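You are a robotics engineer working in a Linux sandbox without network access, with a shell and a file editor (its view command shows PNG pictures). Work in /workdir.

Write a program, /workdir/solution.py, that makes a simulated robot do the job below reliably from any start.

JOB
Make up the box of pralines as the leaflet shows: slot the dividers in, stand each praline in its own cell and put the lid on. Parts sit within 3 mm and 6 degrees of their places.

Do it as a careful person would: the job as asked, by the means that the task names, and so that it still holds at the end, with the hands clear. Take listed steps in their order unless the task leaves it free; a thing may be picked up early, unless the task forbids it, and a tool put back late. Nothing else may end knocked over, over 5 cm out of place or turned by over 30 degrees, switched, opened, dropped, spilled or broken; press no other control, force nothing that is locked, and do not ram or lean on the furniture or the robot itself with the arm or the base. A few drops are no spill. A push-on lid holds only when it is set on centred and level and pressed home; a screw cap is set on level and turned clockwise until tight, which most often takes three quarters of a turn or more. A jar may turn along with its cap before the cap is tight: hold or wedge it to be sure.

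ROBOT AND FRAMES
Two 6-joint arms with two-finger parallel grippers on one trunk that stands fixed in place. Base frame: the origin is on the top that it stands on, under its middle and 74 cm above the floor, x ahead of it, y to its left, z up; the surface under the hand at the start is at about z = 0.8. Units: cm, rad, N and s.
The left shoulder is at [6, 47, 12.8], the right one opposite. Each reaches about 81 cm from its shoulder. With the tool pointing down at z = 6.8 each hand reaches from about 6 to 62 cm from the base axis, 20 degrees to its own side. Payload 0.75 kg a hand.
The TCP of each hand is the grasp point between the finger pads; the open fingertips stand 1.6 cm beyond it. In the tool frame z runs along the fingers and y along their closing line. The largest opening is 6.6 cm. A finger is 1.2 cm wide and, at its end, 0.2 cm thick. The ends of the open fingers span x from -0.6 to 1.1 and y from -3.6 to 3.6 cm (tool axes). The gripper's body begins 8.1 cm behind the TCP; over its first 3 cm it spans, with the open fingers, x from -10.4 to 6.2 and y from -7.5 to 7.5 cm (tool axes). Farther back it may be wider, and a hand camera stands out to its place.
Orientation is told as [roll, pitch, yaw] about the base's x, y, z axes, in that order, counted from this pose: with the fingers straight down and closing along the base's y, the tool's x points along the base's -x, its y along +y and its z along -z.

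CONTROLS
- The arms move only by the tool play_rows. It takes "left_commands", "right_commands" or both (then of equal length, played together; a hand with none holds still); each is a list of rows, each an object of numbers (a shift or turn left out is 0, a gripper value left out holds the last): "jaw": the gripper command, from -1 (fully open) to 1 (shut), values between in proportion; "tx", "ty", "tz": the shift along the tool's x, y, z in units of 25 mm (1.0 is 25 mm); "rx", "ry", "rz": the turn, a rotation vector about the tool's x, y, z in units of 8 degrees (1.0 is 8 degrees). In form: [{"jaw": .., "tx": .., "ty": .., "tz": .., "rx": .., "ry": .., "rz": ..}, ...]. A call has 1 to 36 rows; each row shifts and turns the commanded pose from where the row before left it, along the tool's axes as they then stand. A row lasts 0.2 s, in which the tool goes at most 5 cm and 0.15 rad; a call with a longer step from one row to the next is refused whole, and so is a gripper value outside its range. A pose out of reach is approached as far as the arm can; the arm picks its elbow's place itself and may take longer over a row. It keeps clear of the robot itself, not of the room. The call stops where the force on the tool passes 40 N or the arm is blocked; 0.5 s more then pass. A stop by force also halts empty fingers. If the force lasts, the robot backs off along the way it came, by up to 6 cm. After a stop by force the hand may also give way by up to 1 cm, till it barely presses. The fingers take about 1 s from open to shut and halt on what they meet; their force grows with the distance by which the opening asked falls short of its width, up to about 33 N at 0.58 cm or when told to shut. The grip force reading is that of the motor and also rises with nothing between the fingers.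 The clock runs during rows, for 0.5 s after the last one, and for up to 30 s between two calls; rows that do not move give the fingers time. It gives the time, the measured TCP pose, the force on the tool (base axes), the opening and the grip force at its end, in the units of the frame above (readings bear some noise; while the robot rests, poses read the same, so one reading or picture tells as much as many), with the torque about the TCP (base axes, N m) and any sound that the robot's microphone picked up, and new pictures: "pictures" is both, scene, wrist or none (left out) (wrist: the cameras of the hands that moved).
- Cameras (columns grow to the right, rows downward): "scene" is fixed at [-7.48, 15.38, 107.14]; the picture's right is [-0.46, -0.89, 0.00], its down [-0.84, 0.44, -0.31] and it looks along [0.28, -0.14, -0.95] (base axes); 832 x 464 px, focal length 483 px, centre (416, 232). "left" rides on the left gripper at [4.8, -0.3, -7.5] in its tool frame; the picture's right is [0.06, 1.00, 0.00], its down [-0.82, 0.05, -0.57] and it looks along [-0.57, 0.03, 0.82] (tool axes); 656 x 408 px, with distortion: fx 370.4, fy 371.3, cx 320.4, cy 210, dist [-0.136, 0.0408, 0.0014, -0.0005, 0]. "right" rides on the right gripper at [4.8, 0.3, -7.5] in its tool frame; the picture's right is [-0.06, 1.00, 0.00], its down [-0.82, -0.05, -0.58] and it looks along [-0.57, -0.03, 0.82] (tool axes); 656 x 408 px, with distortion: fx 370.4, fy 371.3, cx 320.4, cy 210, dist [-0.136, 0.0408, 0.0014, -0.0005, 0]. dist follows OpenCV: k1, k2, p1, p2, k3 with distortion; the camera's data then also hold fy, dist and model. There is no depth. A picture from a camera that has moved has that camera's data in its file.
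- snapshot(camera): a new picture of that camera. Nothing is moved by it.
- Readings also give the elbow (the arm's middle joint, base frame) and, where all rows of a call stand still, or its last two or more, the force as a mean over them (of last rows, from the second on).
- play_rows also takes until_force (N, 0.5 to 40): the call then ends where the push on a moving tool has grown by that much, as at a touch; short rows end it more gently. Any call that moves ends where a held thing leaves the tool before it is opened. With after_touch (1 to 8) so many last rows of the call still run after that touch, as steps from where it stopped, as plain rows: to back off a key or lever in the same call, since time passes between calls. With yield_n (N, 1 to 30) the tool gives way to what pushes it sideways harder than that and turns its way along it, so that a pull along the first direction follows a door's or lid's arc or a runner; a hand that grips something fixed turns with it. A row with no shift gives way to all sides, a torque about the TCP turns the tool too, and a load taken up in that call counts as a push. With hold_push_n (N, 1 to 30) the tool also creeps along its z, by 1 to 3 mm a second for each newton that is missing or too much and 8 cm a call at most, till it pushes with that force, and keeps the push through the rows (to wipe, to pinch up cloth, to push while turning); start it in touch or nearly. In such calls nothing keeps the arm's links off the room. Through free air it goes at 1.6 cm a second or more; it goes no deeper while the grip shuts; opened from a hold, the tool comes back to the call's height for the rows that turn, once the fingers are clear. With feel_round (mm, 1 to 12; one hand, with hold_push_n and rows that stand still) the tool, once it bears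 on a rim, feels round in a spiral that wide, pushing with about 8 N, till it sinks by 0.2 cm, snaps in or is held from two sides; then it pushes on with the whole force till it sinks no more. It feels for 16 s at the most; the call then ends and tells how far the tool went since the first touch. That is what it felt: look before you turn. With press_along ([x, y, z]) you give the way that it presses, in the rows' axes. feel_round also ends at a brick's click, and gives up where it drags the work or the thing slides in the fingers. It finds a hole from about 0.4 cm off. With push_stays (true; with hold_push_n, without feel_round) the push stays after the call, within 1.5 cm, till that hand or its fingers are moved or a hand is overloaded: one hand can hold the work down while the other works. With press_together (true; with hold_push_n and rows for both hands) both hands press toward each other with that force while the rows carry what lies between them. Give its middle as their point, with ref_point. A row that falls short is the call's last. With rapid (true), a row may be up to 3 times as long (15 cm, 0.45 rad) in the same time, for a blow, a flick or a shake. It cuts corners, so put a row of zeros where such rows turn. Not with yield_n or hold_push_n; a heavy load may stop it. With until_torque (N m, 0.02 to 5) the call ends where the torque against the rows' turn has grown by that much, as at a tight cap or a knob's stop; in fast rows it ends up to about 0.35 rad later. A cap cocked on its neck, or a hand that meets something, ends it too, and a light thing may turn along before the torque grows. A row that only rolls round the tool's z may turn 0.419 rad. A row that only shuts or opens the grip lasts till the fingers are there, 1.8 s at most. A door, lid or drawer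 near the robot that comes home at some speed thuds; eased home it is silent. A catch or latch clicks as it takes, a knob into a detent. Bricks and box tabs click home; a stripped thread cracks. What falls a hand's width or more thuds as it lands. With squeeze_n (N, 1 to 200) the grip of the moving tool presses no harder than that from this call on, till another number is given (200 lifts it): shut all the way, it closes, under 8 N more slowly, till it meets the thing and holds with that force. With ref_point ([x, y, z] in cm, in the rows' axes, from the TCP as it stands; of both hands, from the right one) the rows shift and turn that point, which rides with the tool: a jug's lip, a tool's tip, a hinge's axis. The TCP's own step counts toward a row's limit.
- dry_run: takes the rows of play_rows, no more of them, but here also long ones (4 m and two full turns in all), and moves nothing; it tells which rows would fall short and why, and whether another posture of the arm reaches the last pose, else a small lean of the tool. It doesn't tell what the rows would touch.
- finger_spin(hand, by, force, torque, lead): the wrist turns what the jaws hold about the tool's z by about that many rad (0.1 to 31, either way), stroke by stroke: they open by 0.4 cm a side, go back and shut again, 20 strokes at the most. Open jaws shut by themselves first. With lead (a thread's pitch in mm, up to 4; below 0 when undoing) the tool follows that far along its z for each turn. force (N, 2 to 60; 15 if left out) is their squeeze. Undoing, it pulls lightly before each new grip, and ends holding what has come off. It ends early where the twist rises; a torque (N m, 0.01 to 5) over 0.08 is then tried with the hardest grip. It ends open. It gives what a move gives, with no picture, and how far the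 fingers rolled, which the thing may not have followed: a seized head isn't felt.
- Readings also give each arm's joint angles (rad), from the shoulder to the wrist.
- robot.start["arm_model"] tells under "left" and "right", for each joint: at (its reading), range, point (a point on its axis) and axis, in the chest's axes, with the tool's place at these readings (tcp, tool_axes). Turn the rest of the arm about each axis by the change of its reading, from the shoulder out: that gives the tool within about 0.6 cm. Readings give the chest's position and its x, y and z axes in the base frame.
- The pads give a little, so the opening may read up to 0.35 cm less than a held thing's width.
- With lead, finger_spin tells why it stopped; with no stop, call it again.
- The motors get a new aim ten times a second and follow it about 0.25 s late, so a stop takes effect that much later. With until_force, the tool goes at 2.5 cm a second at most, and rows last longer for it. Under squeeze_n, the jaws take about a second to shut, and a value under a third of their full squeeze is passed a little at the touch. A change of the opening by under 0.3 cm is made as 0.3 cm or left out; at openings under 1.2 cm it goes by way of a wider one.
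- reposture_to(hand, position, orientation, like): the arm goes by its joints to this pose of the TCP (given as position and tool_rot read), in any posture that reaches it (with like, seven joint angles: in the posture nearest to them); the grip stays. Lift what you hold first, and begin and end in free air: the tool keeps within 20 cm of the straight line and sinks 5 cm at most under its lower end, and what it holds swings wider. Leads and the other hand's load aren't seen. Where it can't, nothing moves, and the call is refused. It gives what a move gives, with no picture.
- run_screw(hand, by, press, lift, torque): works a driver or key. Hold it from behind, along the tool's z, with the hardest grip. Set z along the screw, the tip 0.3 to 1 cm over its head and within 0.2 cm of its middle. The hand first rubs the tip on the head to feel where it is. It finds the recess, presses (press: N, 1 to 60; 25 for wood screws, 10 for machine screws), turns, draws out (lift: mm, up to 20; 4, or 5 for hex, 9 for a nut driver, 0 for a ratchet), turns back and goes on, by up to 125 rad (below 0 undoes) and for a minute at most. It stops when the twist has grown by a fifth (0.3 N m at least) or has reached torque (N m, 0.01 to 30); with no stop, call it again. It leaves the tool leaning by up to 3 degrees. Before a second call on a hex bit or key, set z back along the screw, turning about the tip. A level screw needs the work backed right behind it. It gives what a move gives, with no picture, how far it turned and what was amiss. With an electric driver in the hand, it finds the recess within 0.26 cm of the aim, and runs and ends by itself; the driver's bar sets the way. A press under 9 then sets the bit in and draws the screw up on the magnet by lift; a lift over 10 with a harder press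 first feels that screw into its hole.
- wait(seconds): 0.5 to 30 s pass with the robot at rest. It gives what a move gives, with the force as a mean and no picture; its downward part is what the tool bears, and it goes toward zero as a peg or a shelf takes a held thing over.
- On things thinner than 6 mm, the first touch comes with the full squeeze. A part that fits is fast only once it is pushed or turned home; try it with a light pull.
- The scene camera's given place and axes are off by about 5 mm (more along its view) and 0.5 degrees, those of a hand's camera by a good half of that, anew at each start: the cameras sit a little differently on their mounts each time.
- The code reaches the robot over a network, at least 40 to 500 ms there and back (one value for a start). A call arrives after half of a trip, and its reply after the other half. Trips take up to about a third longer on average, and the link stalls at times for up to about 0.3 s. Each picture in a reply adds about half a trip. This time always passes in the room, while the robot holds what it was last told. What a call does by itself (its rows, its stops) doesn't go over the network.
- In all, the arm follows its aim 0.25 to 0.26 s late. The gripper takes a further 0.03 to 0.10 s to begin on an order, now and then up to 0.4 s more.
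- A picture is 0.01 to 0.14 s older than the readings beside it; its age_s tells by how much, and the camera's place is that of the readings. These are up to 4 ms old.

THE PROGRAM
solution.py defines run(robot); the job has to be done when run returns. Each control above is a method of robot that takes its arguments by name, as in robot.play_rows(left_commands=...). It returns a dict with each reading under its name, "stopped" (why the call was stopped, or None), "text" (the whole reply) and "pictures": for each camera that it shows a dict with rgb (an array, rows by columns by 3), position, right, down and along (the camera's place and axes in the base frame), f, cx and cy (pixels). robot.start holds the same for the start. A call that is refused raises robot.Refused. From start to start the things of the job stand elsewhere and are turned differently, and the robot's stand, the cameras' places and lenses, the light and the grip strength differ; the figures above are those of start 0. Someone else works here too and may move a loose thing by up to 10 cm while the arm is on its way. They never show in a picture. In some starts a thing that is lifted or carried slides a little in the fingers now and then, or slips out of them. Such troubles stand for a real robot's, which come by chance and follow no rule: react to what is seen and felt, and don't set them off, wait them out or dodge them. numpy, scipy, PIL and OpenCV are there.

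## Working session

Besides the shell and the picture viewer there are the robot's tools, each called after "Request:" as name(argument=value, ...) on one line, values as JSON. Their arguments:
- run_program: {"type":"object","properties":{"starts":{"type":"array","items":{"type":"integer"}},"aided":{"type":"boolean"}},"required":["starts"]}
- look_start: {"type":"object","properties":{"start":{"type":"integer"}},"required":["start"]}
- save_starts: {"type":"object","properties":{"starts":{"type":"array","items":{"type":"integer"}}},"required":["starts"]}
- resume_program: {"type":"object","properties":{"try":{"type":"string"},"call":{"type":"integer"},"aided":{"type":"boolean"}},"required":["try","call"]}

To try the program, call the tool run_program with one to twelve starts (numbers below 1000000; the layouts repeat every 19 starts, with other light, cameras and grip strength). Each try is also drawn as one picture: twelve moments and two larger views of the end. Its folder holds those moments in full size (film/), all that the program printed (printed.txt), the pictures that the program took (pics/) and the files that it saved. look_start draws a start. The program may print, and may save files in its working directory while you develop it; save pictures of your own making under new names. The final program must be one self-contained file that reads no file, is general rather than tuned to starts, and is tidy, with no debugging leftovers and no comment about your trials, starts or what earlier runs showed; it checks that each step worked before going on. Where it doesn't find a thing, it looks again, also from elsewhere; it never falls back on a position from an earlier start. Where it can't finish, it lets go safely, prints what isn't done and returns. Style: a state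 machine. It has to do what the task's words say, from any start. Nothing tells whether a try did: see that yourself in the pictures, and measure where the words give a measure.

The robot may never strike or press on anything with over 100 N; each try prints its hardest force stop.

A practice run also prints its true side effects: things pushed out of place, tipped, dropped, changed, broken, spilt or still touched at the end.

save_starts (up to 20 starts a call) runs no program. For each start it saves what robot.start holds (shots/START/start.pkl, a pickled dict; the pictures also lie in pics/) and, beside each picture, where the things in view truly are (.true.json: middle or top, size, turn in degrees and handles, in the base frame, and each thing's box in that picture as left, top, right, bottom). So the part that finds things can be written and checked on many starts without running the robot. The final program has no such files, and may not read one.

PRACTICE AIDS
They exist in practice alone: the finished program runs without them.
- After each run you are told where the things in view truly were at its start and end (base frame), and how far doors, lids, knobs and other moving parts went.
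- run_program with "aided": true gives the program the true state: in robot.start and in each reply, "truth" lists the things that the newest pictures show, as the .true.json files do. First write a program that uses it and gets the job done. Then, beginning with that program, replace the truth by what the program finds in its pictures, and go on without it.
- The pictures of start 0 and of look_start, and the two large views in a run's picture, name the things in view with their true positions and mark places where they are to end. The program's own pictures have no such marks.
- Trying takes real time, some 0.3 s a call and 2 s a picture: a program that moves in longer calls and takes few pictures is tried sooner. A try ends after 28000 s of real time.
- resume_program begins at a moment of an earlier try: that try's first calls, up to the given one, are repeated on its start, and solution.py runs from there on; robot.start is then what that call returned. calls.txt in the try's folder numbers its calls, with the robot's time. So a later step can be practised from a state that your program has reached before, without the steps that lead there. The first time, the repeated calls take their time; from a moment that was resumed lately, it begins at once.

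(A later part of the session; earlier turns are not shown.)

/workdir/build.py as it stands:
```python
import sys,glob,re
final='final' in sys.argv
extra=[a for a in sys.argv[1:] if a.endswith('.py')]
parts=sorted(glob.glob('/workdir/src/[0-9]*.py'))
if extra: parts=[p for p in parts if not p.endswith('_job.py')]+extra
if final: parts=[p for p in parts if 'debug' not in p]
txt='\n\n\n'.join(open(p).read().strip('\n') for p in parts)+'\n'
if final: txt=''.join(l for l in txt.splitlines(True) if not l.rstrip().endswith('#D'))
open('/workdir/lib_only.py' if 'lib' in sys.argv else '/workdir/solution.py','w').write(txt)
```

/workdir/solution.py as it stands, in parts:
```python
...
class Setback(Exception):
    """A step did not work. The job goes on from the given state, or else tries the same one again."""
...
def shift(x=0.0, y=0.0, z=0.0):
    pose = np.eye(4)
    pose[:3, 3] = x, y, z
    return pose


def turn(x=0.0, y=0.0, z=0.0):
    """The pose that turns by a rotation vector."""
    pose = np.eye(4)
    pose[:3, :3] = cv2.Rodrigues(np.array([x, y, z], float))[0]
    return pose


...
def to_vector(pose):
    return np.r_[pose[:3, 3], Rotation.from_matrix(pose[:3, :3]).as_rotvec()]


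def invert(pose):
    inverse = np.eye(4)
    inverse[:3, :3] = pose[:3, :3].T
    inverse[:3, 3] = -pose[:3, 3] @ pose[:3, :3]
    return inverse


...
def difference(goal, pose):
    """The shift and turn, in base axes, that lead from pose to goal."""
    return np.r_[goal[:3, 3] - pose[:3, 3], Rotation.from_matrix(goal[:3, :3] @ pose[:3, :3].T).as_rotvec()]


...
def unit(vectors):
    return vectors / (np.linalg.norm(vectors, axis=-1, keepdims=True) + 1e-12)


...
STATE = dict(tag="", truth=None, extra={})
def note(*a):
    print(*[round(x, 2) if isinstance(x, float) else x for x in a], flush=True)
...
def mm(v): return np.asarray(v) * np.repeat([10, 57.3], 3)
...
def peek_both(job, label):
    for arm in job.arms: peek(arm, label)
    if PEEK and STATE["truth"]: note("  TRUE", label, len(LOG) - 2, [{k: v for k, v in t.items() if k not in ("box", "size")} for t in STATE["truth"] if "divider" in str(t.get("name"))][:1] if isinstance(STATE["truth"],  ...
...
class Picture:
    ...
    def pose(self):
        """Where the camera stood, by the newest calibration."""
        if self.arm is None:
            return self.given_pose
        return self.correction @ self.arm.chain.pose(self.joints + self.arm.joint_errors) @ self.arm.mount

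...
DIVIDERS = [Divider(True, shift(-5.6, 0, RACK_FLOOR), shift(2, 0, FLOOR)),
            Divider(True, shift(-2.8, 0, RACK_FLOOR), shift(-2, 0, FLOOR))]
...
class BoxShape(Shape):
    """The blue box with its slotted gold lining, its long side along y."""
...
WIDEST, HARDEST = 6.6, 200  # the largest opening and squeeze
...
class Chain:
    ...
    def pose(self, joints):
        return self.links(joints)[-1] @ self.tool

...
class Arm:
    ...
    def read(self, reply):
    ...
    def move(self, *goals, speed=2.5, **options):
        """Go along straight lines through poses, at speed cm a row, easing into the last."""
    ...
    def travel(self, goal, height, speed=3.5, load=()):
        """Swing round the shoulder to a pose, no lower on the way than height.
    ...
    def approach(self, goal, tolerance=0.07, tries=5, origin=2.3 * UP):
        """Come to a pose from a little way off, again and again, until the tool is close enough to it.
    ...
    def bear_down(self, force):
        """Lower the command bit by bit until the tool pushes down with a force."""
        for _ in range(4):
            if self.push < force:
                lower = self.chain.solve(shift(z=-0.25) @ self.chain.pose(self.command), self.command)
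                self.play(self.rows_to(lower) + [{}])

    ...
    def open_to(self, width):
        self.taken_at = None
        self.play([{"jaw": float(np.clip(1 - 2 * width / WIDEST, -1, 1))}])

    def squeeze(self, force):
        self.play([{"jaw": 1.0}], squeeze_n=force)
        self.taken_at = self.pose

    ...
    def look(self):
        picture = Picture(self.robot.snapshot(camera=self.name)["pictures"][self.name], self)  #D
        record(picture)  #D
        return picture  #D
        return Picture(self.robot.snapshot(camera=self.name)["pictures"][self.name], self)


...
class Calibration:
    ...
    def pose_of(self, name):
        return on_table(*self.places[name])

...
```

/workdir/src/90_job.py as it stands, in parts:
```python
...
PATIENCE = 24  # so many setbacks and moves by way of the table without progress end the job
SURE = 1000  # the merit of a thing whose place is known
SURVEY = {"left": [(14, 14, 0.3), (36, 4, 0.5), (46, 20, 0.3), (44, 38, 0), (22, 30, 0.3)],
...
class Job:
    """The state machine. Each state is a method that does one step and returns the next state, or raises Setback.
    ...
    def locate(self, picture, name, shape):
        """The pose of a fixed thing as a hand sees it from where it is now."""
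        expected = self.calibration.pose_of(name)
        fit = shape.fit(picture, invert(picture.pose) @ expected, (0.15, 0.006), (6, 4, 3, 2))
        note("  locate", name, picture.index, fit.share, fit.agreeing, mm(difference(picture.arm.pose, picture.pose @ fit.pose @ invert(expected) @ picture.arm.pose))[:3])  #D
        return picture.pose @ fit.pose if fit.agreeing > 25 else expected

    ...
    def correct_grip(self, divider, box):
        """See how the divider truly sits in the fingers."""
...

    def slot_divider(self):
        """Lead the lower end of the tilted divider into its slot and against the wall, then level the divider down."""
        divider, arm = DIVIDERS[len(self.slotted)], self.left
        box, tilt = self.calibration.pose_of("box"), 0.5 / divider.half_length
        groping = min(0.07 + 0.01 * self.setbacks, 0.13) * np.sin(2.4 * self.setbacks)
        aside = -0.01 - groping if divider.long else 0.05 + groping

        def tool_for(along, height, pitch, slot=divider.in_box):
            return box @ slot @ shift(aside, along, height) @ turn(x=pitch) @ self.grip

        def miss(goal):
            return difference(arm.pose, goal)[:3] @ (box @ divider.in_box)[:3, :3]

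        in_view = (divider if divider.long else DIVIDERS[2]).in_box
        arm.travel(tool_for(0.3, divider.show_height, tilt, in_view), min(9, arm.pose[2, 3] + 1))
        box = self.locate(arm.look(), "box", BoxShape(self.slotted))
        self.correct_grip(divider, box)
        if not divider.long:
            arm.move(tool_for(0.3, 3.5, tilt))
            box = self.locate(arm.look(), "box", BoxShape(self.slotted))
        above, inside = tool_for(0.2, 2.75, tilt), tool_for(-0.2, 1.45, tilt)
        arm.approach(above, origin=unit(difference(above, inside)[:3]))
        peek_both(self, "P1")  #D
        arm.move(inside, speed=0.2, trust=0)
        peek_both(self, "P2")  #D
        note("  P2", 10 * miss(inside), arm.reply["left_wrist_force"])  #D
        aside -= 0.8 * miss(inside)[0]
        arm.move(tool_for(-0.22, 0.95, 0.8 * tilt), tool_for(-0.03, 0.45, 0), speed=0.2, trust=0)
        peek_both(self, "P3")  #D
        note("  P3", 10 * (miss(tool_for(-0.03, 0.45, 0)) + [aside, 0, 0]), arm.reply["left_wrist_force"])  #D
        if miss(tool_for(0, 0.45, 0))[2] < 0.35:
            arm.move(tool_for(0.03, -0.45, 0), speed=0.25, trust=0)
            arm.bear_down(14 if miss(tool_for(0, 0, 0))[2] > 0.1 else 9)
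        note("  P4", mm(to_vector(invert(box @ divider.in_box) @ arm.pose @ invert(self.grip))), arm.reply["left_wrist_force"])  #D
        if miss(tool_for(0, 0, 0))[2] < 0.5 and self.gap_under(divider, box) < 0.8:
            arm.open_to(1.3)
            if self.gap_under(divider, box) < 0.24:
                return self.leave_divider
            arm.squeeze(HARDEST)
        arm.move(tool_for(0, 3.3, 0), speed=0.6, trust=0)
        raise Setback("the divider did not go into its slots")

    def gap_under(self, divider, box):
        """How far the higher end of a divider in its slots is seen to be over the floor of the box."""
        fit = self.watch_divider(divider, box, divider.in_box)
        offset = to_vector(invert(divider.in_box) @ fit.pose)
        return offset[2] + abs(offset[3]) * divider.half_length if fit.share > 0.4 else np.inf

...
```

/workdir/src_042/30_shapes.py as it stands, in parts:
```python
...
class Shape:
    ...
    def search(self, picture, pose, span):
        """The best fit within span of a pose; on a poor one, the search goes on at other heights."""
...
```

```bash
cd /workdir && cat > tools/trial_slip.py <<'EOF'
import sys,glob,re,numpy as np
np.set_printoptions(suppress=True,linewidth=200,precision=1)
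for f in sorted(glob.glob(f'/workdir/runs/{sys.argv[1]}*/printed.txt')):
    last=None;R=[]
    for l in open(f):
        if l.startswith('TRIAL'): last=[float(x) for x in l.split()[1:]]
        elif l.startswith('  watch') and last:
            s=[float(x) for x in re.search(r'slip \[(.*?)\]',l).group(1).split()]
            R.append((last[0],last[1],last[-4],s[2]));last=None
    R=np.array(R);print(f)
    for a in np.unique(R[:,1]):
        print(' along',a,'slip',R[R[:,1]==a,3],'z',R[R[:,1]==a,2])
EOF
python tools/trial_slip.py 048; python tools/trial_slip.py 045 | cut -c1-150
```

```text
/workdir/runs/048_start19006/printed.txt
 along 0.07 slip [ 0.  -0.1  0.1 -0.4  0.2 -0.1 -0.1 -0.1  0.   0. ] z [ 8.1  7.6  6.7 10.4  8.8  7.2  7.3  7.3  7.6  6. ]
 along 0.13 slip [ 0.1  0.1  0.2 -0.5  0.2  0.1 -0.5 -0.2 -0.6 -0.8] z [ 9.5  8.2  7.1 10.5  7.6  7.3  9.  12.2  9.3  7.8]
 along 0.2 slip [-0.   0.3 -0.   0.1 -0.  -0.2 -0.2 -0.1  0.2 -0.1] z [10.4 10.  10.1 10.4  8.9  9.8  9.2  6.  10.4 11. ]
/workdir/runs/048_start57017/printed.txt
 along 0.07 slip [-1.   1.3  0.2 -0.3 -0.6  0.  -0.4  7.2 -1.4 -0.4] z [12.6 10.4  7.3  9.8  8.3  5.   9.   9.8  8.6  7.5]
 along 0.13 slip [-0.3 -1.9 -0.1 -0.5 -0.1 -2.3 -0.9 -1.   0.1 -2.3] z [ 9.2 10.4  9.8 11.4  8.8 11.4 10.2 10.2  8.9  9.5]
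 along 0.2 slip [-0.7  0.1 -0.8  0.2 -0.2 -0.4 -0.1 -0.9 -2.1 -0.1] z [ 9.3 10.4 10.8 11.2 10.7 10.4 10.2 10.4 11.4 10.7]
/workdir/runs/048_start76005/printed.txt
 along 0.07 slip [-0.1 -0.   0.1 -0.   0.  -0.  -0.3 -0.7 -0.6 -0.7] z [9.  7.5 8.3 8.5 7.4 7.  8.9 9.  8.1 9.3]
 along 0.13 slip [ 0.  -0.  -0.3  0.1 -0.1 -0.9 -1.2 -0.6 -0.3 -0.3] z [11.9 11.8 11.4 10.2 10.4  9.2  9.3 11.8 11.8  9.4]
 along 0.2 slip [-0.2  0.1 -0.1 -0.1  0.3  0.1 -0.3 -0.3 -1.5 -0.1] z [10.3 11.2 11.1 11.8 11.4 12.3 12.  13.2 12.  11.3]
/workdir/runs/045_start19006/printed.txt
 along -0.2 slip [-0.5 -0.3 -7.9 -0.6 -0.3 -0.3  0.4 -0.1 -0. ] z [ 5.6  6.8 10.1  7.3  6.8  7.   5.6  6.5  6.3]
 along -0.13 slip [-0.3 -0.  -0.1 -0.  -0.2 -0.3 -0.2 -0.1  0.1] z [6.9 5.6 7.5 8.3 7.8 4.9 6.5 4.8 7.4]
 along -0.07 slip [-0.2  0.2  1.3 -0.1 -0.1 -0.2 -0.2  0.1  0.1] z [ 6.7  6.8 12.4  6.9  6.   4.7  5.8  7.5  6.8]
 along -0.01 slip [-0.1  0.2  3.2  0.1 -0.1 -0.5 -0.1 -0.1  3. ] z [ 5.8  5.8  9.5  6.6  5.7  3.2  8.   8.2 10.7]
/workdir/runs/045_start57009/printed.txt
 along -0.2 slip [-8.8  3.  -0.  -0.1  0.1 -0.1 -0.1 -0.2  0.1] z [9.7 7.9 6.6 8.5 6.  6.7 5.7 6.7 8.3]
 along -0.13 slip [-0.1 -0.9 -0.1  2.  -0.  -0.9 -0.1 -0.1 -0.4] z [ 3.7  3.4  6.9 10.3  8.4  6.5  6.4  5.8  7.2]
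 along -0.07 slip [-0.4 -0.1 -0.4 -0.6 -1.3 -1.6 -0.2  4.5 -0.4] z [7.2 6.8 5.8 5.8 6.4 3.9 6.9 7.7 6.9]
 along -0.01 slip [ 2.1 -1.1 -0.1 -1.5 -0.1 -0.1 -0.2  0.  -0.2] z [7.9 3.5 5.6 6.4 5.7 5.7 6.1 7.8 7.8]
/workdir/runs/045_start57017/printed.txt
 along -0.2 slip [ 2.1  0.6 -0.2 -1.3  0.7 -1.1 -0.5  0.1  0. ] z [10.1 13.6  5.5 16.5 12.4 15.4  2.6  7.2  5.1]
 along -0.13 slip [-1.3 -0.6 -0.5 -1.   1.2  0.3 -0.1 -0.1 -0.5] z [ 1.6  7.1  7.5  6.5 10.7 12.7  6.5  7.5  8.4]
 along -0.07 slip [-0.  -0.3 -0.2  0.  -8.9  1.  -0.1  0.3  0.1] z [ 7.2  6.3  5.   7.3  9.2 10.4  8.6  6.8  7.2]
 along -0.01 slip [ 1.7 -0.6 -1.1  0.8  2.6 -0.2 -0.1 -0.  -0. ] z [ 7.3  7.8  4.4 12.5 10.1 18.1  2.8  5.9  7. ]
/workdir/runs/045_start76005/printed.txt
 along -0.2 slip [-0.8 -0.3 -9.1  0.9 -0.1 -3.6 -3.5  0.1  0.5] z [10.4  7.3 10.2 12.4  9.4 14.7 13.7  7.7  5.1]
 along -0.13 slip [ 0.1 -0.2  0.1 -9.1 -0.1  0.3 -0.3  0. ] z [ 6.9  7.6  7.1  9.7  8.5  7.1 15.4  6.2]
 along -0.07 slip [-0.1 -0.1  1.1 -0.2  2.3  0.3 -0.3  0.2] z [ 5.8  7.6 12.3 11.   7.   3.5  7.5  4.6]
 along -0.01 slip [-0.2 -0.4 -0.2  2.3  2.6 -0.1 -0.2 -0.5 -0.5] z [ 6.   5.7  5.2 10.2  6.2  7.3  5.8  3.5  5.3]
```

```bash
cd /workdir; grep -n -A28 "^class Divider" src/30_shapes.py; grep -n "DIVIDERS =" -A4 src/30_shapes.py; cat src/15_debug.py
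```

```text
10:class Divider:
11-    """A divider: the pose of the middle of its lower edge in the rack and in the box, y along it."""
12-    long: bool
13-    in_rack: np.ndarray
14-    in_box: np.ndarray
15-
16-    @property
17-    def half_length(self):
18-        return 8.2 if self.long else 6.2
19-
20-    @property
21-    def show_height(self):
22-        """How high over the floor of the box its ends show best to the watching hand."""
23-        return 3.3 if self.long else 9.0
24-
25-
26-DIVIDERS = [Divider(True, shift(-5.6, 0, RACK_FLOOR), shift(2, 0, FLOOR)),
27-            Divider(True, shift(-2.8, 0, RACK_FLOOR), shift(-2, 0, FLOOR))]
28-DIVIDERS += [Divider(False, shift(2.8 * k, 0, RACK_FLOOR), shift(0, PITCH * (k - 1), FLOOR) @ turn(z=np.pi / 2))
29-             for k in range(3)]
30-
31-
32-class Shape:
33-    """A thing built of convex prisms, each with a tone from 0 (dark) to 1 (bright); nan is unknown."""
34-    backdrop = np.nan
35-    mix = (1.0, 0.0, -0.9)  # the blend of red, green and blue in which the tones show
36-
37-    def __init__(self):
38-        self.planes, self.tones, self.edges = [], [], []
26:DIVIDERS = [Divider(True, shift(-5.6, 0, RACK_FLOOR), shift(2, 0, FLOOR)),
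27-            Divider(True, shift(-2.8, 0, RACK_FLOOR), shift(-2, 0, FLOOR))]
28-DIVIDERS += [Divider(False, shift(2.8 * k, 0, RACK_FLOOR), shift(0, PITCH * (k - 1), FLOOR) @ turn(z=np.pi / 2))
29-             for k in range(3)]
30-
import pickle, time
np.set_printoptions(suppress=True, linewidth=200, precision=2)
LOG = []
LAGS = []
STATE = dict(tag="", truth=None, extra={})
def note(*a):
    print(*[round(x, 2) if isinstance(x, float) else x for x in a], flush=True)
def record(picture):
    a = picture.arm
    picture.index = len(LOG)
    LOG.append(dict(tag=STATE["tag"], cam=a.name if a else "scene", data={k: v for k, v in picture.data.items() if k != "rgb"},
                    sum=int(picture.data["rgb"].sum()), joints=picture.joints, opening=picture.opening, truth=STATE["truth"],
                    errors=a.joint_errors.copy() if a else None, mount=a.mount.copy() if a else None, extra=dict(STATE["extra"])))
class Spy:
    def __init__(s, robot):
        s.robot = robot; s.start = robot.start; s.Refused = robot.Refused; s.calls = 0; s.clock = 0; STATE['spy'] = s
    def __getattr__(s, name):
        def call(**k):
            r = getattr(s.robot, name)(**k); s.calls += 1
            if r.get("truth"): STATE["truth"] = r["truth"]
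            s.clock = r.get("clock", s.clock)
            return r
        return call
    def save(s):
        pickle.dump(({k: v for k, v in s.start.items() if k != "pictures"}, LOG), open("log.pkl", "wb")); pickle.dump(LAGS, open("lags.pkl", "wb"))
def mm(v): return np.asarray(v) * np.repeat([10, 57.3], 3)
def saving(run):
    def wrapped(robot):
        try: run(robot)
        finally:
            STATE["spy"].save(); note("calls", STATE["spy"].calls, "clock", STATE["spy"].clock); print(" " * 3000)
    return wrapped
PEEK, DROPS, STOP_AT, MAX_CALLS, HARD = False, 0, 2, 900, False
def hard_squeeze(job, arm):
    if HARD and not STATE.get("hard"):
        STATE["hard"] = f = {21: 200, 26: 16}.get(round(job.room.box[0, 3] / 5 - 0.2) * 5 + 1, 11)
        arm.squeeze(f); arm.play([{}] * 5); note("  HARD", f, arm.opening, arm.grip_force); arm.squeeze(2.5)
def peek(arm, label):
    if PEEK and STATE["truth"] is not None:
        tag = STATE["tag"]; STATE["tag"] = f"peek {label} {tag}"; arm.look(); STATE["tag"] = tag
def peek_both(job, label):
    for arm in job.arms: peek(arm, label)
    if PEEK and STATE["truth"]: note("  TRUE", label, len(LOG) - 2, [{k: v for k, v in t.items() if k not in ("box", "size")} for t in STATE["truth"] if "divider" in str(t.get("name"))][:1] if isinstance(STATE["truth"], list) else str(STATE["truth"])[:600])
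def test_drop(job, arm, rise, height, load):
    rng = STATE.setdefault("rng", np.random.default_rng(int(abs(job.robot.start["left_position"][0]) * 1000)))
    if not DROPS or not job.holds() or not job.plan.cell or rng.random() > (0.4 if len(load) else DROPS) or STATE.get("dropped", 0) >= 4 + bool(len(load)) or STATE.get("lid dropped"): return
    STATE["dropped"] = STATE.get("dropped", 0) + 1; STATE["lid dropped"] = bool(len(load))
    a, b = arm.pose, shift(z=rise) @ job.plan.goal @ job.grip
    share = rng.uniform(0.05, 0.95)
    polar = arm.chain.to_polar(a) * (1 - share) + share * arm.chain.to_polar(b); polar[2] = max(polar[2], height)
    arm.travel(job.room.make_way(shift(*rng.uniform(-1.5, 1.5, 2)) @ arm.chain.from_polar(polar), load), height, 2.2, load)
    note("  TEST DROP", job.thing.kind.name, float(share), arm.pose[:3, 3])
    arm.open_to(WIDEST)
```

```bash
cd /workdir && python - <<'EOF'
exec(open('tools/ed.py').read())
s=open('src/90_job.py').read()
a=s.index('    def slot_divider(self):'); b=s.index('    def gap_under')
new='''    def slot_divider(self):
        """Lead the lower end of the tilted divider into its slot and against the wall, then level the divider down.

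        A long divider goes in with the end towards the shoulder first, since the other would wedge against its wall.
        """
        divider, arm = DIVIDERS[len(self.slotted)], self.left
        box, end = self.calibration.pose_of("box"), 1 if divider.long else -1
        groping = min(0.07 + 0.01 * self.setbacks, 0.13) * np.sin(2.4 * self.setbacks)
        aside = -0.01 - groping if divider.long else 0.05 + groping

        def tool_for(along, height, tilt, slot=divider.in_box):
            pitch = -end * tilt * 0.5 / divider.half_length
            return box @ slot @ shift(aside, end * along, height) @ turn(x=pitch) @ self.grip

        def miss(goal):
            return difference(arm.pose, goal)[:3] @ (box @ divider.in_box)[:3, :3]

        in_view = (divider if divider.long else DIVIDERS[2]).in_box
        arm.travel(tool_for(-0.3, divider.show_height, 1, in_view), min(9, arm.pose[2, 3] + 1))
        box = self.locate(arm.look(), "box", BoxShape(self.slotted))
        self.correct_grip(divider, box)
        if not divider.long:
            arm.move(tool_for(-0.3, 3.5, 1))
            box = self.locate(arm.look(), "box", BoxShape(self.slotted))
        above, inside = tool_for(-0.2, 2.75, 1), tool_for(PRESS, 1.45, 1)
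        arm.approach(above, origin=unit(difference(above, inside)[:3]))
        peek_both(self, "P1")  #D
        arm.move(inside, speed=0.2, trust=0)
        peek_both(self, "P2")  #D
        note("  P2", 10 * miss(inside), arm.reply["left_wrist_force"])  #D
        aside -= 0.7 * miss(inside)[0]
        arm.move(tool_for(PRESS + 0.02, 0.95, 0.8), tool_for(0.03, 0.45, 0), speed=0.2, trust=0)
        peek_both(self, "P3")  #D
        note("  P3", 10 * (miss(tool_for(0.03, 0.45, 0)) + [aside, 0, 0]), arm.reply["left_wrist_force"])  #D
        if miss(tool_for(0, 0.45, 0))[2] < 0.35:
            arm.move(tool_for(-0.03, -0.45, 0), speed=0.25, trust=0)
            arm.bear_down(14 if miss(tool_for(0, 0, 0))[2] > 0.1 else 9)
        note("  P4", mm(to_vector(invert(box @ divider.in_box) @ arm.pose @ invert(self.grip))), arm.reply["left_wrist_force"])  #D
        if miss(tool_for(0, 0, 0))[2] < 0.5 and self.gap_under(divider, box) < 0.8:
            arm.open_to(1.3)
            if self.gap_under(divider, box) < 0.24:
                return self.leave_divider
            arm.squeeze(HARDEST)
        arm.move(tool_for(0, 3.3, 0), speed=0.6, trust=0)
        raise Setback("the divider did not go into its slots")

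'''
s=s[:a]+new+s[b:]
s=s.replace('SURE = 1000 ','PRESS = 0.16\nSURE = 1000 ')
open('src/90_job.py','w').write(s)
EOF
cat > exp_full.py <<'EOF'

_slot, _gap = Job.slot_divider, Job.gap_under
TRIALS = 8
def slot_divider(self):
    global PRESS
    k = len(self.slotted); n = STATE.get(("n", k), 0); STATE[("n", k)] = n + 1
    STATE["gap"], STATE["trial"] = None, n < TRIALS
    PRESS = (0.12, 0.18)[n % 2]
    if n >= TRIALS:
        return _slot(self)
    try:
        _slot(self)
    except Setback as e:
        print("TRIAL", k, PRESS, STATE["gap"], str(e)[:30], flush=True)
    return self.slot_divider
def gap_under(self, divider, box):
    STATE["gap"] = g = _gap(self, divider, box)
    return np.inf if STATE["trial"] else g
Job.slot_divider, Job.gap_under = slot_divider, gap_under
EOF
python build.py && cat exp_full.py >> solution.py && python -c "import ast;ast.parse(open('solution.py').read())"
```

```text
(no output)
```

Request:
run_program(starts=[76005,19006,57017,57009])

```text
start 76005: the program ran to its end; ended at 544 s after 286 calls; force stops 0; side effects: none; picture: runs/049_start76005/film.png
truly, at the start (base frame, cm): long divider middle [20.9, 21.0, 1.7], turned -90.0 degrees; long divider middle [23.7, 21.0, 1.7], turned -90.0 degrees; short divider middle [26.5, 21.0, 1.7], turned -90.0 degrees; short divider middle [29.3, 21.0, 1.7], turned -90.0 degrees; short divider middle [32.1, 21.0, 1.7], turned -90.0 degrees; dark praline middle [33.0, -33.9, 2.6], turned 144.0 degrees; dark praline middle [49.4, -21.5, 1.2], turned 129.0 degrees; dark praline middle [38.7, -50.4, 1.2], turned -10.0 degrees; dark praline middle [43.7, -24.3, 1.2], turned 51.0 degrees; cherry praline middle [45.7, -43.5, 1.3], turned -121.0 degrees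; cherry praline middle [26.3, -49.3, 1.3], turned 65.0 degrees; cherry praline middle [26.7, -28.8, 2.7], turned 169.0 degrees; cherry praline middle [34.1, -26.1, 2.7], turned 69.0 degrees; pistachio praline middle [18.1, -28.9, 1.2], turned -99.0 degrees; pistachio praline middle [50.3, -10.5, 1.2], turned 175.0 degrees; layered praline middle [32.7, -52.0, 1.2], turned 80.0 degrees
truly, at the end (base frame, cm): long divider middle [33.1, -5.1, 2.1], turned -90.0 degrees; long divider middle [29.1, -5.2, 2.1], turned -90.0 degrees; short divider middle [26.5, 21.0, 1.7], turned -90.0 degrees; short divider middle [29.3, 21.0, 1.7], turned -90.0 degrees; short divider middle [32.1, 21.0, 1.7], turned -90.0 degrees; dark praline middle [33.0, -33.9, 2.6], turned 144.0 degrees; dark praline middle [49.4, -21.5, 1.2], turned 129.0 degrees; dark praline middle [38.7, -50.4, 1.2], turned -10.0 degrees; dark praline middle [43.7, -24.3, 1.2], turned 51.0 degrees; cherry praline middle [45.7, -43.5, 1.3], turned -121.0 degrees; cherry praline middle [26.3, -49.3, 1.3], turned 65.0 degrees; cherry praline middle [26.7, -28.8, 2.7], turned 169.0 degrees; cherry praline middle [34.1, -26.1, 2.7], turned 69.0 degrees; pistachio praline middle [18.1, -28.9, 1.2], turned -99.0 degrees; pistachio praline middle [50.3, -10.5, 1.2], turned 175.0 degrees; layered praline middle [32.7, -52.0, 1.2], turned 80.0 degrees

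start 19006: the program ran to its end; ended at 495 s after 275 calls; force stops 0; side effects: none; picture: runs/049_start19006/film.png
truly, at the start (base frame, cm): long divider middle [10.9, 26.0, 1.7], turned -90.0 degrees; long divider middle [13.7, 26.0, 1.7], turned -90.0 degrees; short divider middle [16.5, 26.0, 1.7], turned -90.0 degrees; short divider middle [19.3, 26.0, 1.7], turned -90.0 degrees; short divider middle [22.1, 26.0, 1.7], turned -90.0 degrees; dark praline middle [35.9, 2.3, 1.2], turned -173.0 degrees; dark praline middle [2.4, -22.4, 1.2], turned 40.0 degrees; dark praline middle [7.4, -10.9, 1.2], turned -153.0 degrees; cherry praline middle [24.3, -47.8, 1.3], turned 55.0 degrees; cherry praline middle [32.4, -40.7, 1.3], turned -16.0 degrees; cherry praline middle [39.3, -21.3, 1.3], turned 105.0 degrees; cherry praline middle [25.4, -28.9, 2.7], turned 44.0 degrees; pistachio praline middle [30.3, -13.8, 1.2], turned 119.0 degrees; pistachio praline middle [33.3, -25.8, 1.4], turned 90.0 degrees; layered praline middle [17.9, -31.1, 2.6], turned 165.0 degrees; layered praline middle [20.8, -21.3, 2.6], turned 154.0 degrees
truly, at the end (base frame, cm): long divider middle [23.1, -0.1, 2.1], turned -90.0 degrees; long divider middle [19.1, -0.1, 2.1], turned -90.0 degrees; short divider middle [16.5, 26.0, 1.7], turned -90.0 degrees; short divider middle [19.3, 26.0, 1.7], turned -90.0 degrees; short divider middle [22.1, 26.0, 1.7], turned -90.0 degrees; dark praline middle [35.9, 2.3, 1.2], turned -173.0 degrees; dark praline middle [2.4, -22.4, 1.2], turned 40.0 degrees; dark praline middle [7.4, -10.9, 1.2], turned -153.0 degrees; dark praline middle [17.4, -15.1, 1.4], turned 0.0 degrees; cherry praline middle [24.3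, -47.8, 1.3], turned 55.0 degrees; cherry praline middle [32.4, -40.7, 1.3], turned -16.0 degrees; cherry praline middle [39.3, -21.3, 1.3], turned 105.0 degrees; cherry praline middle [25.4, -28.9, 2.7], turned 44.0 degrees; pistachio praline middle [30.3, -13.8, 1.2], turned 119.0 degrees; pistachio praline middle [33.3, -25.8, 1.4], turned 90.0 degrees; layered praline middle [17.9, -31.1, 2.6], turned 165.0 degrees

start 57017: the program ran to its end; ended at 537 s after 283 calls; force stops 0; side effects: none; picture: runs/049_start57017/film.png
truly, at the start (base frame, cm): long divider middle [20.9, 21.0, 1.7], turned -90.0 degrees; long divider middle [23.7, 21.0, 1.7], turned -90.0 degrees; short divider middle [26.5, 21.0, 1.7], turned -90.0 degrees; short divider middle [29.3, 21.0, 1.7], turned -90.0 degrees; short divider middle [32.1, 21.0, 1.7], turned -90.0 degrees; dark praline middle [19.0, -22.2, 1.2], turned 19.0 degrees; dark praline middle [34.8, -48.7, 1.2], turned 77.0 degrees; dark praline middle [43.3, -50.9, 1.2], turned -57.0 degrees; dark praline middle [46.1, -42.0, 1.2], turned 8.0 degrees; cherry praline middle [11.8, -21.4, 1.3], turned -111.0 degrees; cherry praline middle [42.2, -18.4, 1.3], turned 144.0 degrees; cherry praline middle [23.9, -51.5, 1.3], turned -30.0 degrees; cherry praline middle [40.9, -40.5, 2.7], turned 50.0 degrees; pistachio praline middle [18.1, -35.3, 1.2], turned 41.0 degrees; pistachio praline middle [19.5, -15.4, 1.2], turned -32.0 degrees; layered praline middle [34.5, -30.1, 2.6], turned 103.0 degrees
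truly, at the end (base frame, cm): long divider middle [33.0, -5.1, 2.1], turned -90.0 degrees; long divider middle [29.0, -5.0, 2.1], turned -90.0 degrees; short divider middle [26.5, 21.0, 1.7], turned -90.0 degrees; short divider middle [29.3, 21.0, 1.7], turned -90.0 degrees; short divider middle [32.1, 21.0, 1.7], turned -90.0 degrees; dark praline middle [19.0, -22.2, 1.2], turned 19.0 degrees; dark praline middle [34.8, -48.7, 1.2], turned 77.0 degrees; dark praline middle [43.3, -50.9, 1.2], turned -57.0 degrees; dark praline middle [46.1, -42.0, 1.2], turned 8.0 degrees; cherry praline middle [11.8, -21.4, 1.3], turned -111.0 degrees; cherry praline middle [42.2, -18.4, 1.3], turned 144.0 degrees; cherry praline middle [23.9, -51.5, 1.3], turned -30.0 degrees; cherry praline middle [40.9, -40.5, 2.7], turned 50.0 degrees; pistachio praline middle [18.1, -35.3, 1.2], turned 41.0 degrees; pistachio praline middle [19.5, -15.4, 1.2], turned -32.0 degrees; layered praline middle [34.5, -30.1, 2.6], turned 103.0 degrees

start 57009: the program ran to its end; ended at 534 s after 269 calls; force stops 0; side effects: none; picture: runs/049_start57009/film.png
truly, at the start (base frame, cm): long divider middle [20.9, 36.0, 1.7], turned -90.0 degrees; long divider middle [23.7, 36.0, 1.7], turned -90.0 degrees; short divider middle [26.5, 36.0, 1.7], turned -90.0 degrees; short divider middle [29.3, 36.0, 1.7], turned -90.0 degrees; short divider middle [32.1, 36.0, 1.7], turned -90.0 degrees; dark praline middle [46.2, 9.8, 1.2], turned 78.0 degrees; dark praline middle [43.0, -29.1, 1.2], turned 59.0 degrees; dark praline middle [18.9, -21.6, 1.2], turned 97.0 degrees; dark praline middle [31.0, -12.9, 2.6], turned 112.0 degrees; cherry praline middle [20.0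, 14.2, 1.3], turned -4.0 degrees; cherry praline middle [42.8, -5.8, 1.3], turned -38.0 degrees; cherry praline middle [24.3, -2.0, 1.3], turned 99.0 degrees; cherry praline middle [29.2, -21.1, 2.7], turned -27.0 degrees; pistachio praline middle [24.6, -8.7, 2.6], turned -134.0 degrees; pistachio praline middle [49.9, -5.8, 1.2], turned -62.0 degrees; layered praline middle [36.9, -20.8, 2.6], turned 131.0 degrees
truly, at the end (base frame, cm): long divider middle [33.1, 9.9, 2.1], turned -90.0 degrees; long divider middle [29.1, 9.8, 2.1], turned -90.0 degrees; short divider middle [26.5, 36.0, 1.7], turned -90.0 degrees; short divider middle [29.3, 36.0, 1.7], turned -90.0 degrees; short divider middle [32.1, 36.0, 1.7], turned -90.0 degrees; dark praline middle [46.2, 9.8, 1.2], turned 78.0 degrees; dark praline middle [43.0, -29.1, 1.2], turned 59.0 degrees; dark praline middle [18.9, -21.6, 1.2], turned 97.0 degrees; dark praline middle [31.0, -12.9, 2.6], turned 112.0 degrees; cherry praline middle [20.0, 14.2, 1.3], turned -4.0 degrees; cherry praline middle [42.8, -5.8, 1.3], turned -38.0 degrees; cherry praline middle [24.3, -2.0, 1.3], turned 99.0 degrees; cherry praline middle [29.2, -21.1, 2.7], turned -27.0 degrees; pistachio praline middle [24.6, -8.7, 2.6], turned -134.0 degrees; pistachio praline middle [49.9, -5.8, 1.2], turned -62.0 degrees; layered praline middle [36.9, -20.8, 2.6], turned 131.0 degrees
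```

```bash
cd /workdir; for f in runs/049*/printed.txt; do echo $f; grep -E "^TRIAL|^Setback" $f | awk '{ if ($1=="TRIAL") printf "%s/%s:%.2f%s ", $2,$3,$4,($4=="None"?"FAIL":""); else printf "[SB] "}'; echo; done; grep -hE "P3|TRIAL" runs/049_start57017/printed.txt | cut -c1-100
```

```text
runs/049_start19006/printed.txt
0/0.12:0.04 0/0.18:0.04 0/0.12:0.04 0/0.18:0.04 0/0.12:0.02 0/0.18:0.03 0/0.12:0.12 0/0.18:0.03 1/0.12:0.17 1/0.18:0.03 1/0.12:0.05 1/0.18:0.17 1/0.12:0.01 1/0.18:0.05 1/0.12:0.02 1/0.18:0.02 
runs/049_start57009/printed.txt
0/0.12:0.05 0/0.18:0.05 0/0.12:0.10 0/0.18:0.03 0/0.12:0.00 0/0.18:0.05 0/0.12:0.05 0/0.18:0.05 1/0.12:0.07 1/0.18:0.00FAIL 1/0.12:-0.01 1/0.18:0.00FAIL 1/0.12:0.09 1/0.18:0.01 1/0.12:0.07 1/0.18:0.06 
runs/049_start57017/printed.txt
0/0.12:0.01 0/0.18:0.06 0/0.12:0.17 0/0.18:0.03 0/0.12:0.24 0/0.18:0.05 0/0.12:0.06 0/0.18:0.21 1/0.12:0.04 1/0.18:0.00FAIL 1/0.12:0.03 1/0.18:0.00FAIL 1/0.12:0.03 1/0.18:-0.00 1/0.12:0.18 1/0.18:0.01 [SB] 
runs/049_start76005/printed.txt
0/0.12:0.76 0/0.18:0.00FAIL 0/0.12:0.05 0/0.18:0.04 0/0.12:0.64 0/0.18:0.36 0/0.12:0.05 0/0.18:0.01 1/0.12:0.02 1/0.18:0.09 1/0.12:0.06 1/0.18:0.51 1/0.12:0.05 1/0.18:0.14 1/0.12:0.04 1/0.18:0.63 
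  P3 [-0.97  0.5   0.36] [-8.9, 16.8, -0.7]
TRIAL 0 0.12 0.013620453313777044 the divider did not go into it
  P3 [ 0.05  1.01 -0.84] [-4.6, 9.1, -0.1]
TRIAL 0 0.18 0.05865849871339963 the divider did not go into it
  P3 [-0.74  0.72  0.79] [-7.3, 14.1, -0.4]
TRIAL 0 0.12 0.1728568911885428 the divider did not go into it
  P3 [-0.52  0.67 -0.61] [-8.9, 17.6, 0.2]
TRIAL 0 0.18 0.03205792181526061 the divider did not go into it
  P3 [-0.77  0.55  0.15] [-7.6, 17.1, -0.6]
TRIAL 0 0.12 0.24020253146422188 the divider did not go into it
  P3 [-0.46  1.7   0.79] [-8.7, 16.9, -0.6]
TRIAL 0 0.18 0.048441155457193054 the divider did not go into it
  P3 [-0.41  1.64 -0.24] [-8.9, 16.6, -1.1]
TRIAL 0 0.12 0.057301642388090344 the divider did not go into it
  P3 [-0.58  0.62  0.55] [-7.9, 15.1, -2.6]
TRIAL 0 0.18 0.2057841111206703 the divider did not go into it
  P3 [-0.97  0.97 -1.67] [-8.3, 15.8, -0.1]
  P3 [-0.18  1.13 -1.92] [-7.5, 16.3, -0.4]
TRIAL 1 0.12 0.042821752963835225 the divider did not go into it
  P3 [-0.94 -0.31  4.42] [-7.0, 16.5, 2.7]
TRIAL 1 0.18 None the divider did not go into it
  P3 [-1.01 -0.24  0.72] [-6.4, 17.2, -0.5]
TRIAL 1 0.12 0.028175574367200595 the divider did not go into it
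  P3 [-0.58 -0.61  3.63] [-5.0, 10.8, 2.6]
TRIAL 1 0.18 None the divider did not go into it
  P3 [-0.32  0.11  0.57] [-8.0, 19.8, 0.1]
TRIAL 1 0.12 0.029802722782218013 the divider did not go into it
  P3 [-0.67  0.18  0.33] [-8.4, 20.4, -0.7]
TRIAL 1 0.18 -0.0036675161085424953 the divider did not go into it
  P3 [-0.22  0.41  1.12] [-7.4, 18.9, -1.0]
TRIAL 1 0.12 0.1792308170221803 the divider did not go into it
  P3 [ 0.29  0.58 -1.  ] [-7.5, 20.5, -0.9]
TRIAL 1 0.18 0.013822196349092392 the divider did not go into it
  P3 [-1.26 -0.48  6.46] [-7.3, 18.3, 2.4]
  P3 [-0.56 -0.01  0.16] [-7.9, 23.7, -1.8]
```

```bash
cd /workdir && grep -hE "P2|P3|P4|TRIAL|watch" runs/049_start76005/printed.txt | sed 's/the divider did not.*//' | cut -c1-110 | head -64; echo; grep -hE "P2|P3|P4|TRIAL|watch" runs/049_start57009/printed.txt | sed 's/the divider did not.*//' | cut -c1-110 | sed -n 56,84p
```

```text
STATE post_watch 58 123.1
watch gap 34
  watch 0.99 176 slip [-0.14  0.3   0.15] at [-1.5  -2.93 34.23 -3.27  0.02 -0.29]
  P2 [-0.05 -0.24  1.23] [9.7, -17.9, -2.1]
  P3 [0.15 0.22 1.46] [-9.5, 16.8, -0.7]
  P4 [ 0.88 -1.34  2.93 -0.63 -0.33  0.08] [-3.4, 8.9, 14.0]
  watch 0.97 190 slip [ 0.18  0.58 -2.23] at [-0.03 -1.16  3.51 -2.86  0.2  -0.  ]
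TRIAL 0 0.12 0.7603309438657055 
  watch 0.99 143 slip [-0.06 -0.1  -2.22] at [ 1.23 -3.32 34.55 -6.13  0.07 -0.09]
  P2 [-0.63 -0.36  0.58] [12.0, -20.1, -2.1]
  P3 [1.55 0.32 7.47] [-8.8, 18.0, 3.7]
  P4 [ 1.56  0.14 11.79 -1.21 -0.2   0.47] [-8.8, 18.0, 3.7]
TRIAL 0 0.18 None 
  watch 1.0 153 slip [-0.84 -0.71 -4.92] at [ 0.1  -4.24 33.46 -8.52  0.01  0.05]
  P2 [ 0.   -0.09  0.09] [11.8, -23.0, -1.3]
  P3 [-0.14  0.78  1.38] [-9.8, 18.2, -1.6]
  P4 [ 1.23 -1.81 -0.54 -0.51 -0.54 -0.33] [1.5, -1.4, 10.6]
  watch 0.99 199 slip [0.79 0.77 0.31] at [-0.03 -1.01  0.21 -0.2   0.19 -0.  ]
TRIAL 0 0.12 0.04979267791088961 
  watch 1.0 146 slip [-0.29 -0.57  0.4 ] at [-0.6  -1.78 29.26 -2.97  0.17  0.03]
  P2 [-0.65 -0.59  0.56] [10.4, -18.6, -2.4]
  P3 [0.21 0.32 1.85] [-9.1, 17.6, -1.1]
  P4 [ 0.82 -1.24 -0.56 -0.41 -0.47 -0.08] [5.3, -7.8, 15.5]
  watch 0.99 157 slip [0.09 0.72 0.26] at [-0.03 -1.15  0.15 -0.15  0.18 -0.  ]
TRIAL 0 0.18 0.03577689290983996 
  watch 0.99 150 slip [-0.34 -0.06  0.27] at [ 0.64 -2.98 34.84 -3.41 -0.29  0.04]
  P2 [-0.22 -0.23  0.19] [11.9, -22.8, -1.6]
  P3 [-0.16 -0.04  1.16] [-10.3, 19.5, -1.3]
  P4 [ 0.89 -0.51  2.42 -0.21 -0.38  0.02] [-3.8, 8.4, 14.6]
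  watch 0.97 199 slip [-0.67  0.74 -2.07] at [-0.03 -1.18  3.16 -2.29  0.18 -0.  ]
TRIAL 0 0.12 0.6432219157726007 
  watch 1.0 153 slip [-0.44 -0.13 -2.2 ] at [ 0.22 -2.78 34.09 -5.81  0.09  0.11]
  P2 [-0.08  0.23  0.54] [8.8, -16.2, -0.7]
  P3 [0.08 1.   0.68] [-11.2, 21.1, -0.7]
  P4 [ 0.82 -0.82  0.84 -0.57 -0.16  0.14] [3.0, -5.8, 14.5]
  watch 0.98 196 slip [-0.36  0.9  -0.72] at [-0.03 -1.18  1.74 -1.29  0.21 -0.  ]
TRIAL 0 0.18 0.35813715943318225 
  watch 1.0 155 slip [-0.33 -0.18 -0.7 ] at [ 0.69 -3.89 33.68 -4.19  0.19  0.18]
  P2 [-0.44 -0.67 -1.31] [11.5, -22.8, -1.0]
  P3 [ 0.11  0.48 -1.36] [-10.5, 21.0, -1.9]
  P4 [ 1.43 -2.73 -0.67 -0.79 -0.61  0.19] [1.6, -2.2, 9.5]
  watch 0.98 184 slip [1.62 0.8  0.48] at [-0.03 -1.11  0.09 -0.32  0.21 -0.  ]
TRIAL 0 0.12 0.054586949951734604 
  watch 1.0 172 slip [0.16 0.04 0.61] at [ 1.28 -2.5  32.12 -2.86  0.27  0.16]
  P2 [-0.42 -1.03  1.73] [12.4, -23.3, 0.3]
  P3 [-0.76  0.65  1.17] [-8.6, 17.0, 0.0]
  P4 [ 0.8  -1.98 -0.69 -0.61 -0.53  0.31] [-0.7, -0.1, 10.5]
  watch 0.96 138 slip [1.08 0.82 0.59] at [-0.02 -0.9   0.11 -0.02  0.13  0.  ]
TRIAL 0 0.18 0.013557495881992232 
  watch 1.0 165 slip [0.08 0.1  0.32] at [ 0.15 -2.97 33.61 -3.3   0.18  0.04]
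  P2 [-0.52 -0.69  1.31] [13.0, -23.7, 0.5]
  P3 [ 0.42 -0.21  0.98] [-10.2, 20.9, -2.5]
  P4 [ 0.82 -1.11 -0.94 -0.47 -0.18  0.34] [-1.5, 2.5, 10.6]
  watch 1.0 141 slip [0.67 1.13 0.54] at [-0.02 -0.44  0.18  0.07  0.15 -0.  ]
  watch 0.96 135 slip [0.83 1.05 0.44] at [-0.02 -0.38  0.1  -0.03  0.14 -0.01]
  watch 0.97 143 slip [ 0.11 -0.11  0.15] at [-1.51 -3.85 34.2  -3.22 -0.14 -0.69]
  P2 [-0.48 -0.03  0.24] [-1.1, 0.4, 4.6]
  P3 [-0.12  0.88 -1.44] [-6.8, 15.4, -0.1]
  P4 [ 0.43 -0.67 -0.95  0.12  0.05  0.04] [-0.3, 0.9, 10.0]
  watch 0.98 138 slip [-0.26  0.9  -0.29] at [-0.03 -0.94 -0.05 -0.17  0.19 -0.01]
TRIAL 1 0.12 0.019336493726738672 
  watch 0.97 143 slip [ 0.14 -0.13 -0.06] at [ 0.33 -2.63 32.05 -3.19  0.2  -0.34]
  P2 [-0.75 -0.42  0.17] [-4.4, 7.1, 1.9]
  P3 [-0.32  1.16 -0.74] [-7.0, 16.6, -0.9]

  watch 0.97 177 slip [1.72 5.34 0.16] at [-0.02 -1.04  0.3  -0.2   0.12  0.  ]
  watch 0.98 137 slip [-0.5   1.27  0.31] at [-1.24 -0.9  35.04 -2.87 -0.47  0.02]
  P2 [-0.56 -1.04 -0.34] [0.6, -2.1, 6.0]
  P3 [-0.79  1.09 -2.06] [-6.1, 10.6, -0.2]
  P4 [ 0.03 -0.16 -1.19  0.08  0.13  0.16] [0.3, -1.2, 12.9]
  watch 0.92 136 slip [-0.63  1.31 -0.49] at [-0.01 -0.8   0.11 -0.41  0.14 -0.01]
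TRIAL 1 0.12 0.07000078386503042 
  watch 0.99 133 slip [-0.2   0.36  0.07] at [ 0.91 -3.11 31.37 -3.1  -0.16  0.22]
  P2 [ 0.19 -1.21  1.65] [0.5, -4.1, 4.7]
  P3 [-1.49 -0.56  4.49] [-6.1, 11.7, 8.1]
  P4 [-1.4  -0.4   8.92 -0.34 -0.06 -0.32] [-6.1, 11.7, 8.1]
TRIAL 1 0.18 None 
  watch 0.99 148 slip [-1.02 -0.44 -6.37] at [ 2.35 -3.6  31.51 -9.9  -0.13 -0.1 ]
  P2 [-0.   -0.58  1.62] [1.6, -4.5, 4.5]
  P3 [-1.    0.44  0.31] [-6.4, 10.8, -0.6]
  P4 [ 0.33 -1.21 -0.41 -0.2  -0.28 -0.09] [0.8, -2.4, 9.4]
  watch 0.79 137 slip [1.3  0.27 0.24] at [-0.02  0.08 -0.15  0.04  0.11 -0.  ]
TRIAL 1 0.12 -0.008290974271762237 
  watch 1.0 136 slip [-0.75 -0.21  0.18] at [ 0.32 -3.86 34.1  -3.39 -0.6  -0.29]
  P2 [-0.3  -1.35  0.93] [-0.7, 0.4, 3.5]
  P3 [-1.1  -0.05  5.37] [-6.8, 11.7, 5.1]
  P4 [-0.95  0.16  9.8  -0.25 -0.13 -0.41] [-6.8, 11.7, 5.1]
TRIAL 1 0.18 None 
  watch 1.0 149 slip [-1.3  -1.   -6.17] at [ 0.87 -4.65 32.65 -9.4  -0.15 -0.11]
  P2 [-0.07 -0.47 -0.31] [0.9, -1.3, 4.9]
  P3 [-0.94  0.79 -0.97] [-6.5, 9.8, 0.6]
  P4 [ 0.23 -1.34 -0.15 -0.06 -0.26  0.02] [2.5, -5.4, 15.0]
  watch 0.67 103 slip [ 0.62  0.11 -0.61] at [-0.01 -0.72 -0.04 -0.68  0.09 -0.  ]
TRIAL 1 0.12 0.09248049107789745 
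```

```bash
cd /workdir && cat > tools/full.py <<'EOF'
import sys,glob,re,numpy as np
np.set_printoptions(suppress=True,linewidth=200,precision=1)
def vec(l): return [float(x) for x in re.search(r'\[(.*?)\]',l).group(1).split()]
A=[]
for run in sys.argv[1:]:
  for f in sorted(glob.glob(f'/workdir/runs/{run}*/printed.txt')):
    R=[]
    for l in open(f):
        if l.startswith('  P2'): p2=vec(l)
        if l.startswith('  P3'): p3=vec(l)
        if l.startswith('TRIAL'):
            w=l.split(); R.append([int(w[1]),float(w[2]),99 if w[3]=='None' else 10*float(w[3])]+p2+p3)
    R=np.array(R);A+=list(R);print(f[14:-12])
    for k in np.unique(R[:,0]):
      for a in np.unique(R[:,1]):
        r=R[(R[:,0]==k)&(R[:,1]==a)]
        print(' ',int(k),a,'gap',r[:,2],'P2x',r[:,3],'P2y',r[:,4]+10*a,'P3x',r[:,6],'P3y',r[:,7])
A=np.array(A)
for a in np.unique(A[:,1]):
    r=A[A[:,1]==a];print(a,'fail',(r[:,2]>12).sum(),'/',len(r),'wedged',((r[:,2]>2.4)&(r[:,2]<12)).sum(),r[:,3:].mean(0),r[:,3:].std(0))
EOF
python tools/full.py 049; grep -n -E "^(RIM|FLOOR|DIVIDER_HEIGHT|.*DIVIDER_HEIGHT.*=)" src/*.py | head -3
```

```text
049_start19006
  0 0.12 gap [0.4 0.4 0.2 1.2] P2x [-1.2  0.3 -0.7  0.3] P2y [1.2 1.1 1.1 0.9] P3x [0.8 0.3 0.  0. ] P3y [1.1 1.1 1.3 1.2]
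  0 0.18 gap [0.4 0.4 0.3 0.3] P2x [ 0.1 -0.3  0.3  0.1] P2y [1.  0.9 0.8 1.6] P3x [0.1 0.6 0.6 0.5] P3y [0.7 1.  0.4 0.9]
  1 0.12 gap [1.7 0.5 0.1 0.2] P2x [-0.4  0.4  0.9  0.5] P2y [0.5 1.1 0.4 0.5] P3x [-0.2  0.5  0.4 -0.2] P3y [0.4 0.9 0.5 0.4]
  1 0.18 gap [0.3 1.7 0.5 0.2] P2x [ 0.2 -0.2 -0.   0.4] P2y [2.  1.  0.7 0.6] P3x [ 0.1  0.3 -0.3 -0.1] P3y [1.  1.  0.6 0.5]
049_start57009
  0 0.12 gap [0.5 1.  0.  0.5] P2x [-0.5 -0.3 -0.3 -0.2] P2y [-0.   1.4  0.3  0.6] P3x [-1.4 -1.3 -0.8 -0.5] P3y [1.  1.9 0.5 0.2]
  0 0.18 gap [0.5 0.3 0.5 0.5] P2x [ 0.2  0.3  0.4 -0.2] P2y [1.6 1.2 0.5 1.1] P3x [-0.7 -0.9 -0.8 -1.1] P3y [0.1 1.  0.4 1. ]
  1 0.12 gap [ 0.7 -0.1  0.9  0.7] P2x [-0.6 -0.  -0.1 -1.7] P2y [0.2 0.6 0.7 0.4] P3x [-0.8 -1.  -0.9 -0.3] P3y [1.1 0.4 0.8 0.6]
  1 0.18 gap [99.  99.   0.1  0.6] P2x [ 0.2 -0.3 -0.1 -0.7] P2y [0.6 0.4 0.5 1. ] P3x [-1.5 -1.1 -0.9 -1.8] P3y [-0.6 -0.1  0.1  0.9]
049_start57017
  0 0.12 gap [0.1 1.7 2.4 0.6] P2x [ 0.6 -0.4 -0.4  0.5] P2y [0.8 1.1 0.3 0.2] P3x [-1.  -0.7 -0.8 -0.4] P3y [0.5 0.7 0.6 1.6]
  0 0.18 gap [0.6 0.3 0.5 2.1] P2x [-1.2 -0.6  0.2  0.1] P2y [1.8 1.5 1.3 0.8] P3x [ 0.1 -0.5 -0.5 -0.6] P3y [1.  0.7 1.7 0.6]
  1 0.12 gap [0.4 0.3 0.3 1.8] P2x [ 0.8  0.  -0.4 -0.4] P2y [ 1.2 -0.   0.3  0.6] P3x [-0.2 -1.  -0.3 -0.2] P3y [ 1.1 -0.2  0.1  0.4]
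  1 0.18 gap [99.  99.  -0.   0.1] P2x [ 0.7 -1.  -0.6 -1.1] P2y [0.9 0.3 0.3 0.8] P3x [-0.9 -0.6 -0.7  0.3] P3y [-0.3 -0.6  0.2  0.6]
049_start76005
  0 0.12 gap [7.6 0.5 6.4 0.5] P2x [-0.1  0.  -0.2 -0.4] P2y [1.  1.1 1.  0.5] P3x [ 0.1 -0.1 -0.2  0.1] P3y [ 0.2  0.8 -0.   0.5]
  0 0.18 gap [99.   0.4  3.6  0.1] P2x [-0.6 -0.7 -0.1 -0.4] P2y [1.4 1.2 2.  0.8] P3x [ 1.6  0.2  0.1 -0.8] P3y [0.3 0.3 1.  0.7]
  1 0.12 gap [0.2 0.6 0.5 0.4] P2x [-0.5 -0.1 -0.6 -0.1] P2y [1.2 0.9 1.3 0.8] P3x [-0.1 -0.2 -0.1  0.2] P3y [0.9 1.  1.4 0.6]
  1 0.18 gap [0.9 5.1 1.4 6.3] P2x [-0.8 -0.7 -0.3 -0.2] P2y [1.4 1.6 1.2 0.6] P3x [-0.3  0.   0.   0.2] P3y [1.2 0.8 0.8 0.5]
0.12 fail 0 / 32 wedged 3 [-0.2 -0.5  0.6 -0.3  0.7 -0.4] [0.5 0.4 1.5 0.5 0.5 1. ]
0.18 fail 5 / 32 wedged 3 [-0.2 -0.8  1.1 -0.3  0.6  0.8] [0.5 0.5 1.1 0.7 0.5 2.1]
src/30_shapes.py:4:FLOOR, RIM = 1.2, 2.98
src/30_shapes.py:5:DIVIDER_HEIGHT = 1.8
src/30_shapes.py:71:            self.comb(pose, 4, length, DIVIDER_HEIGHT, faces, tone, top=1.0)
```

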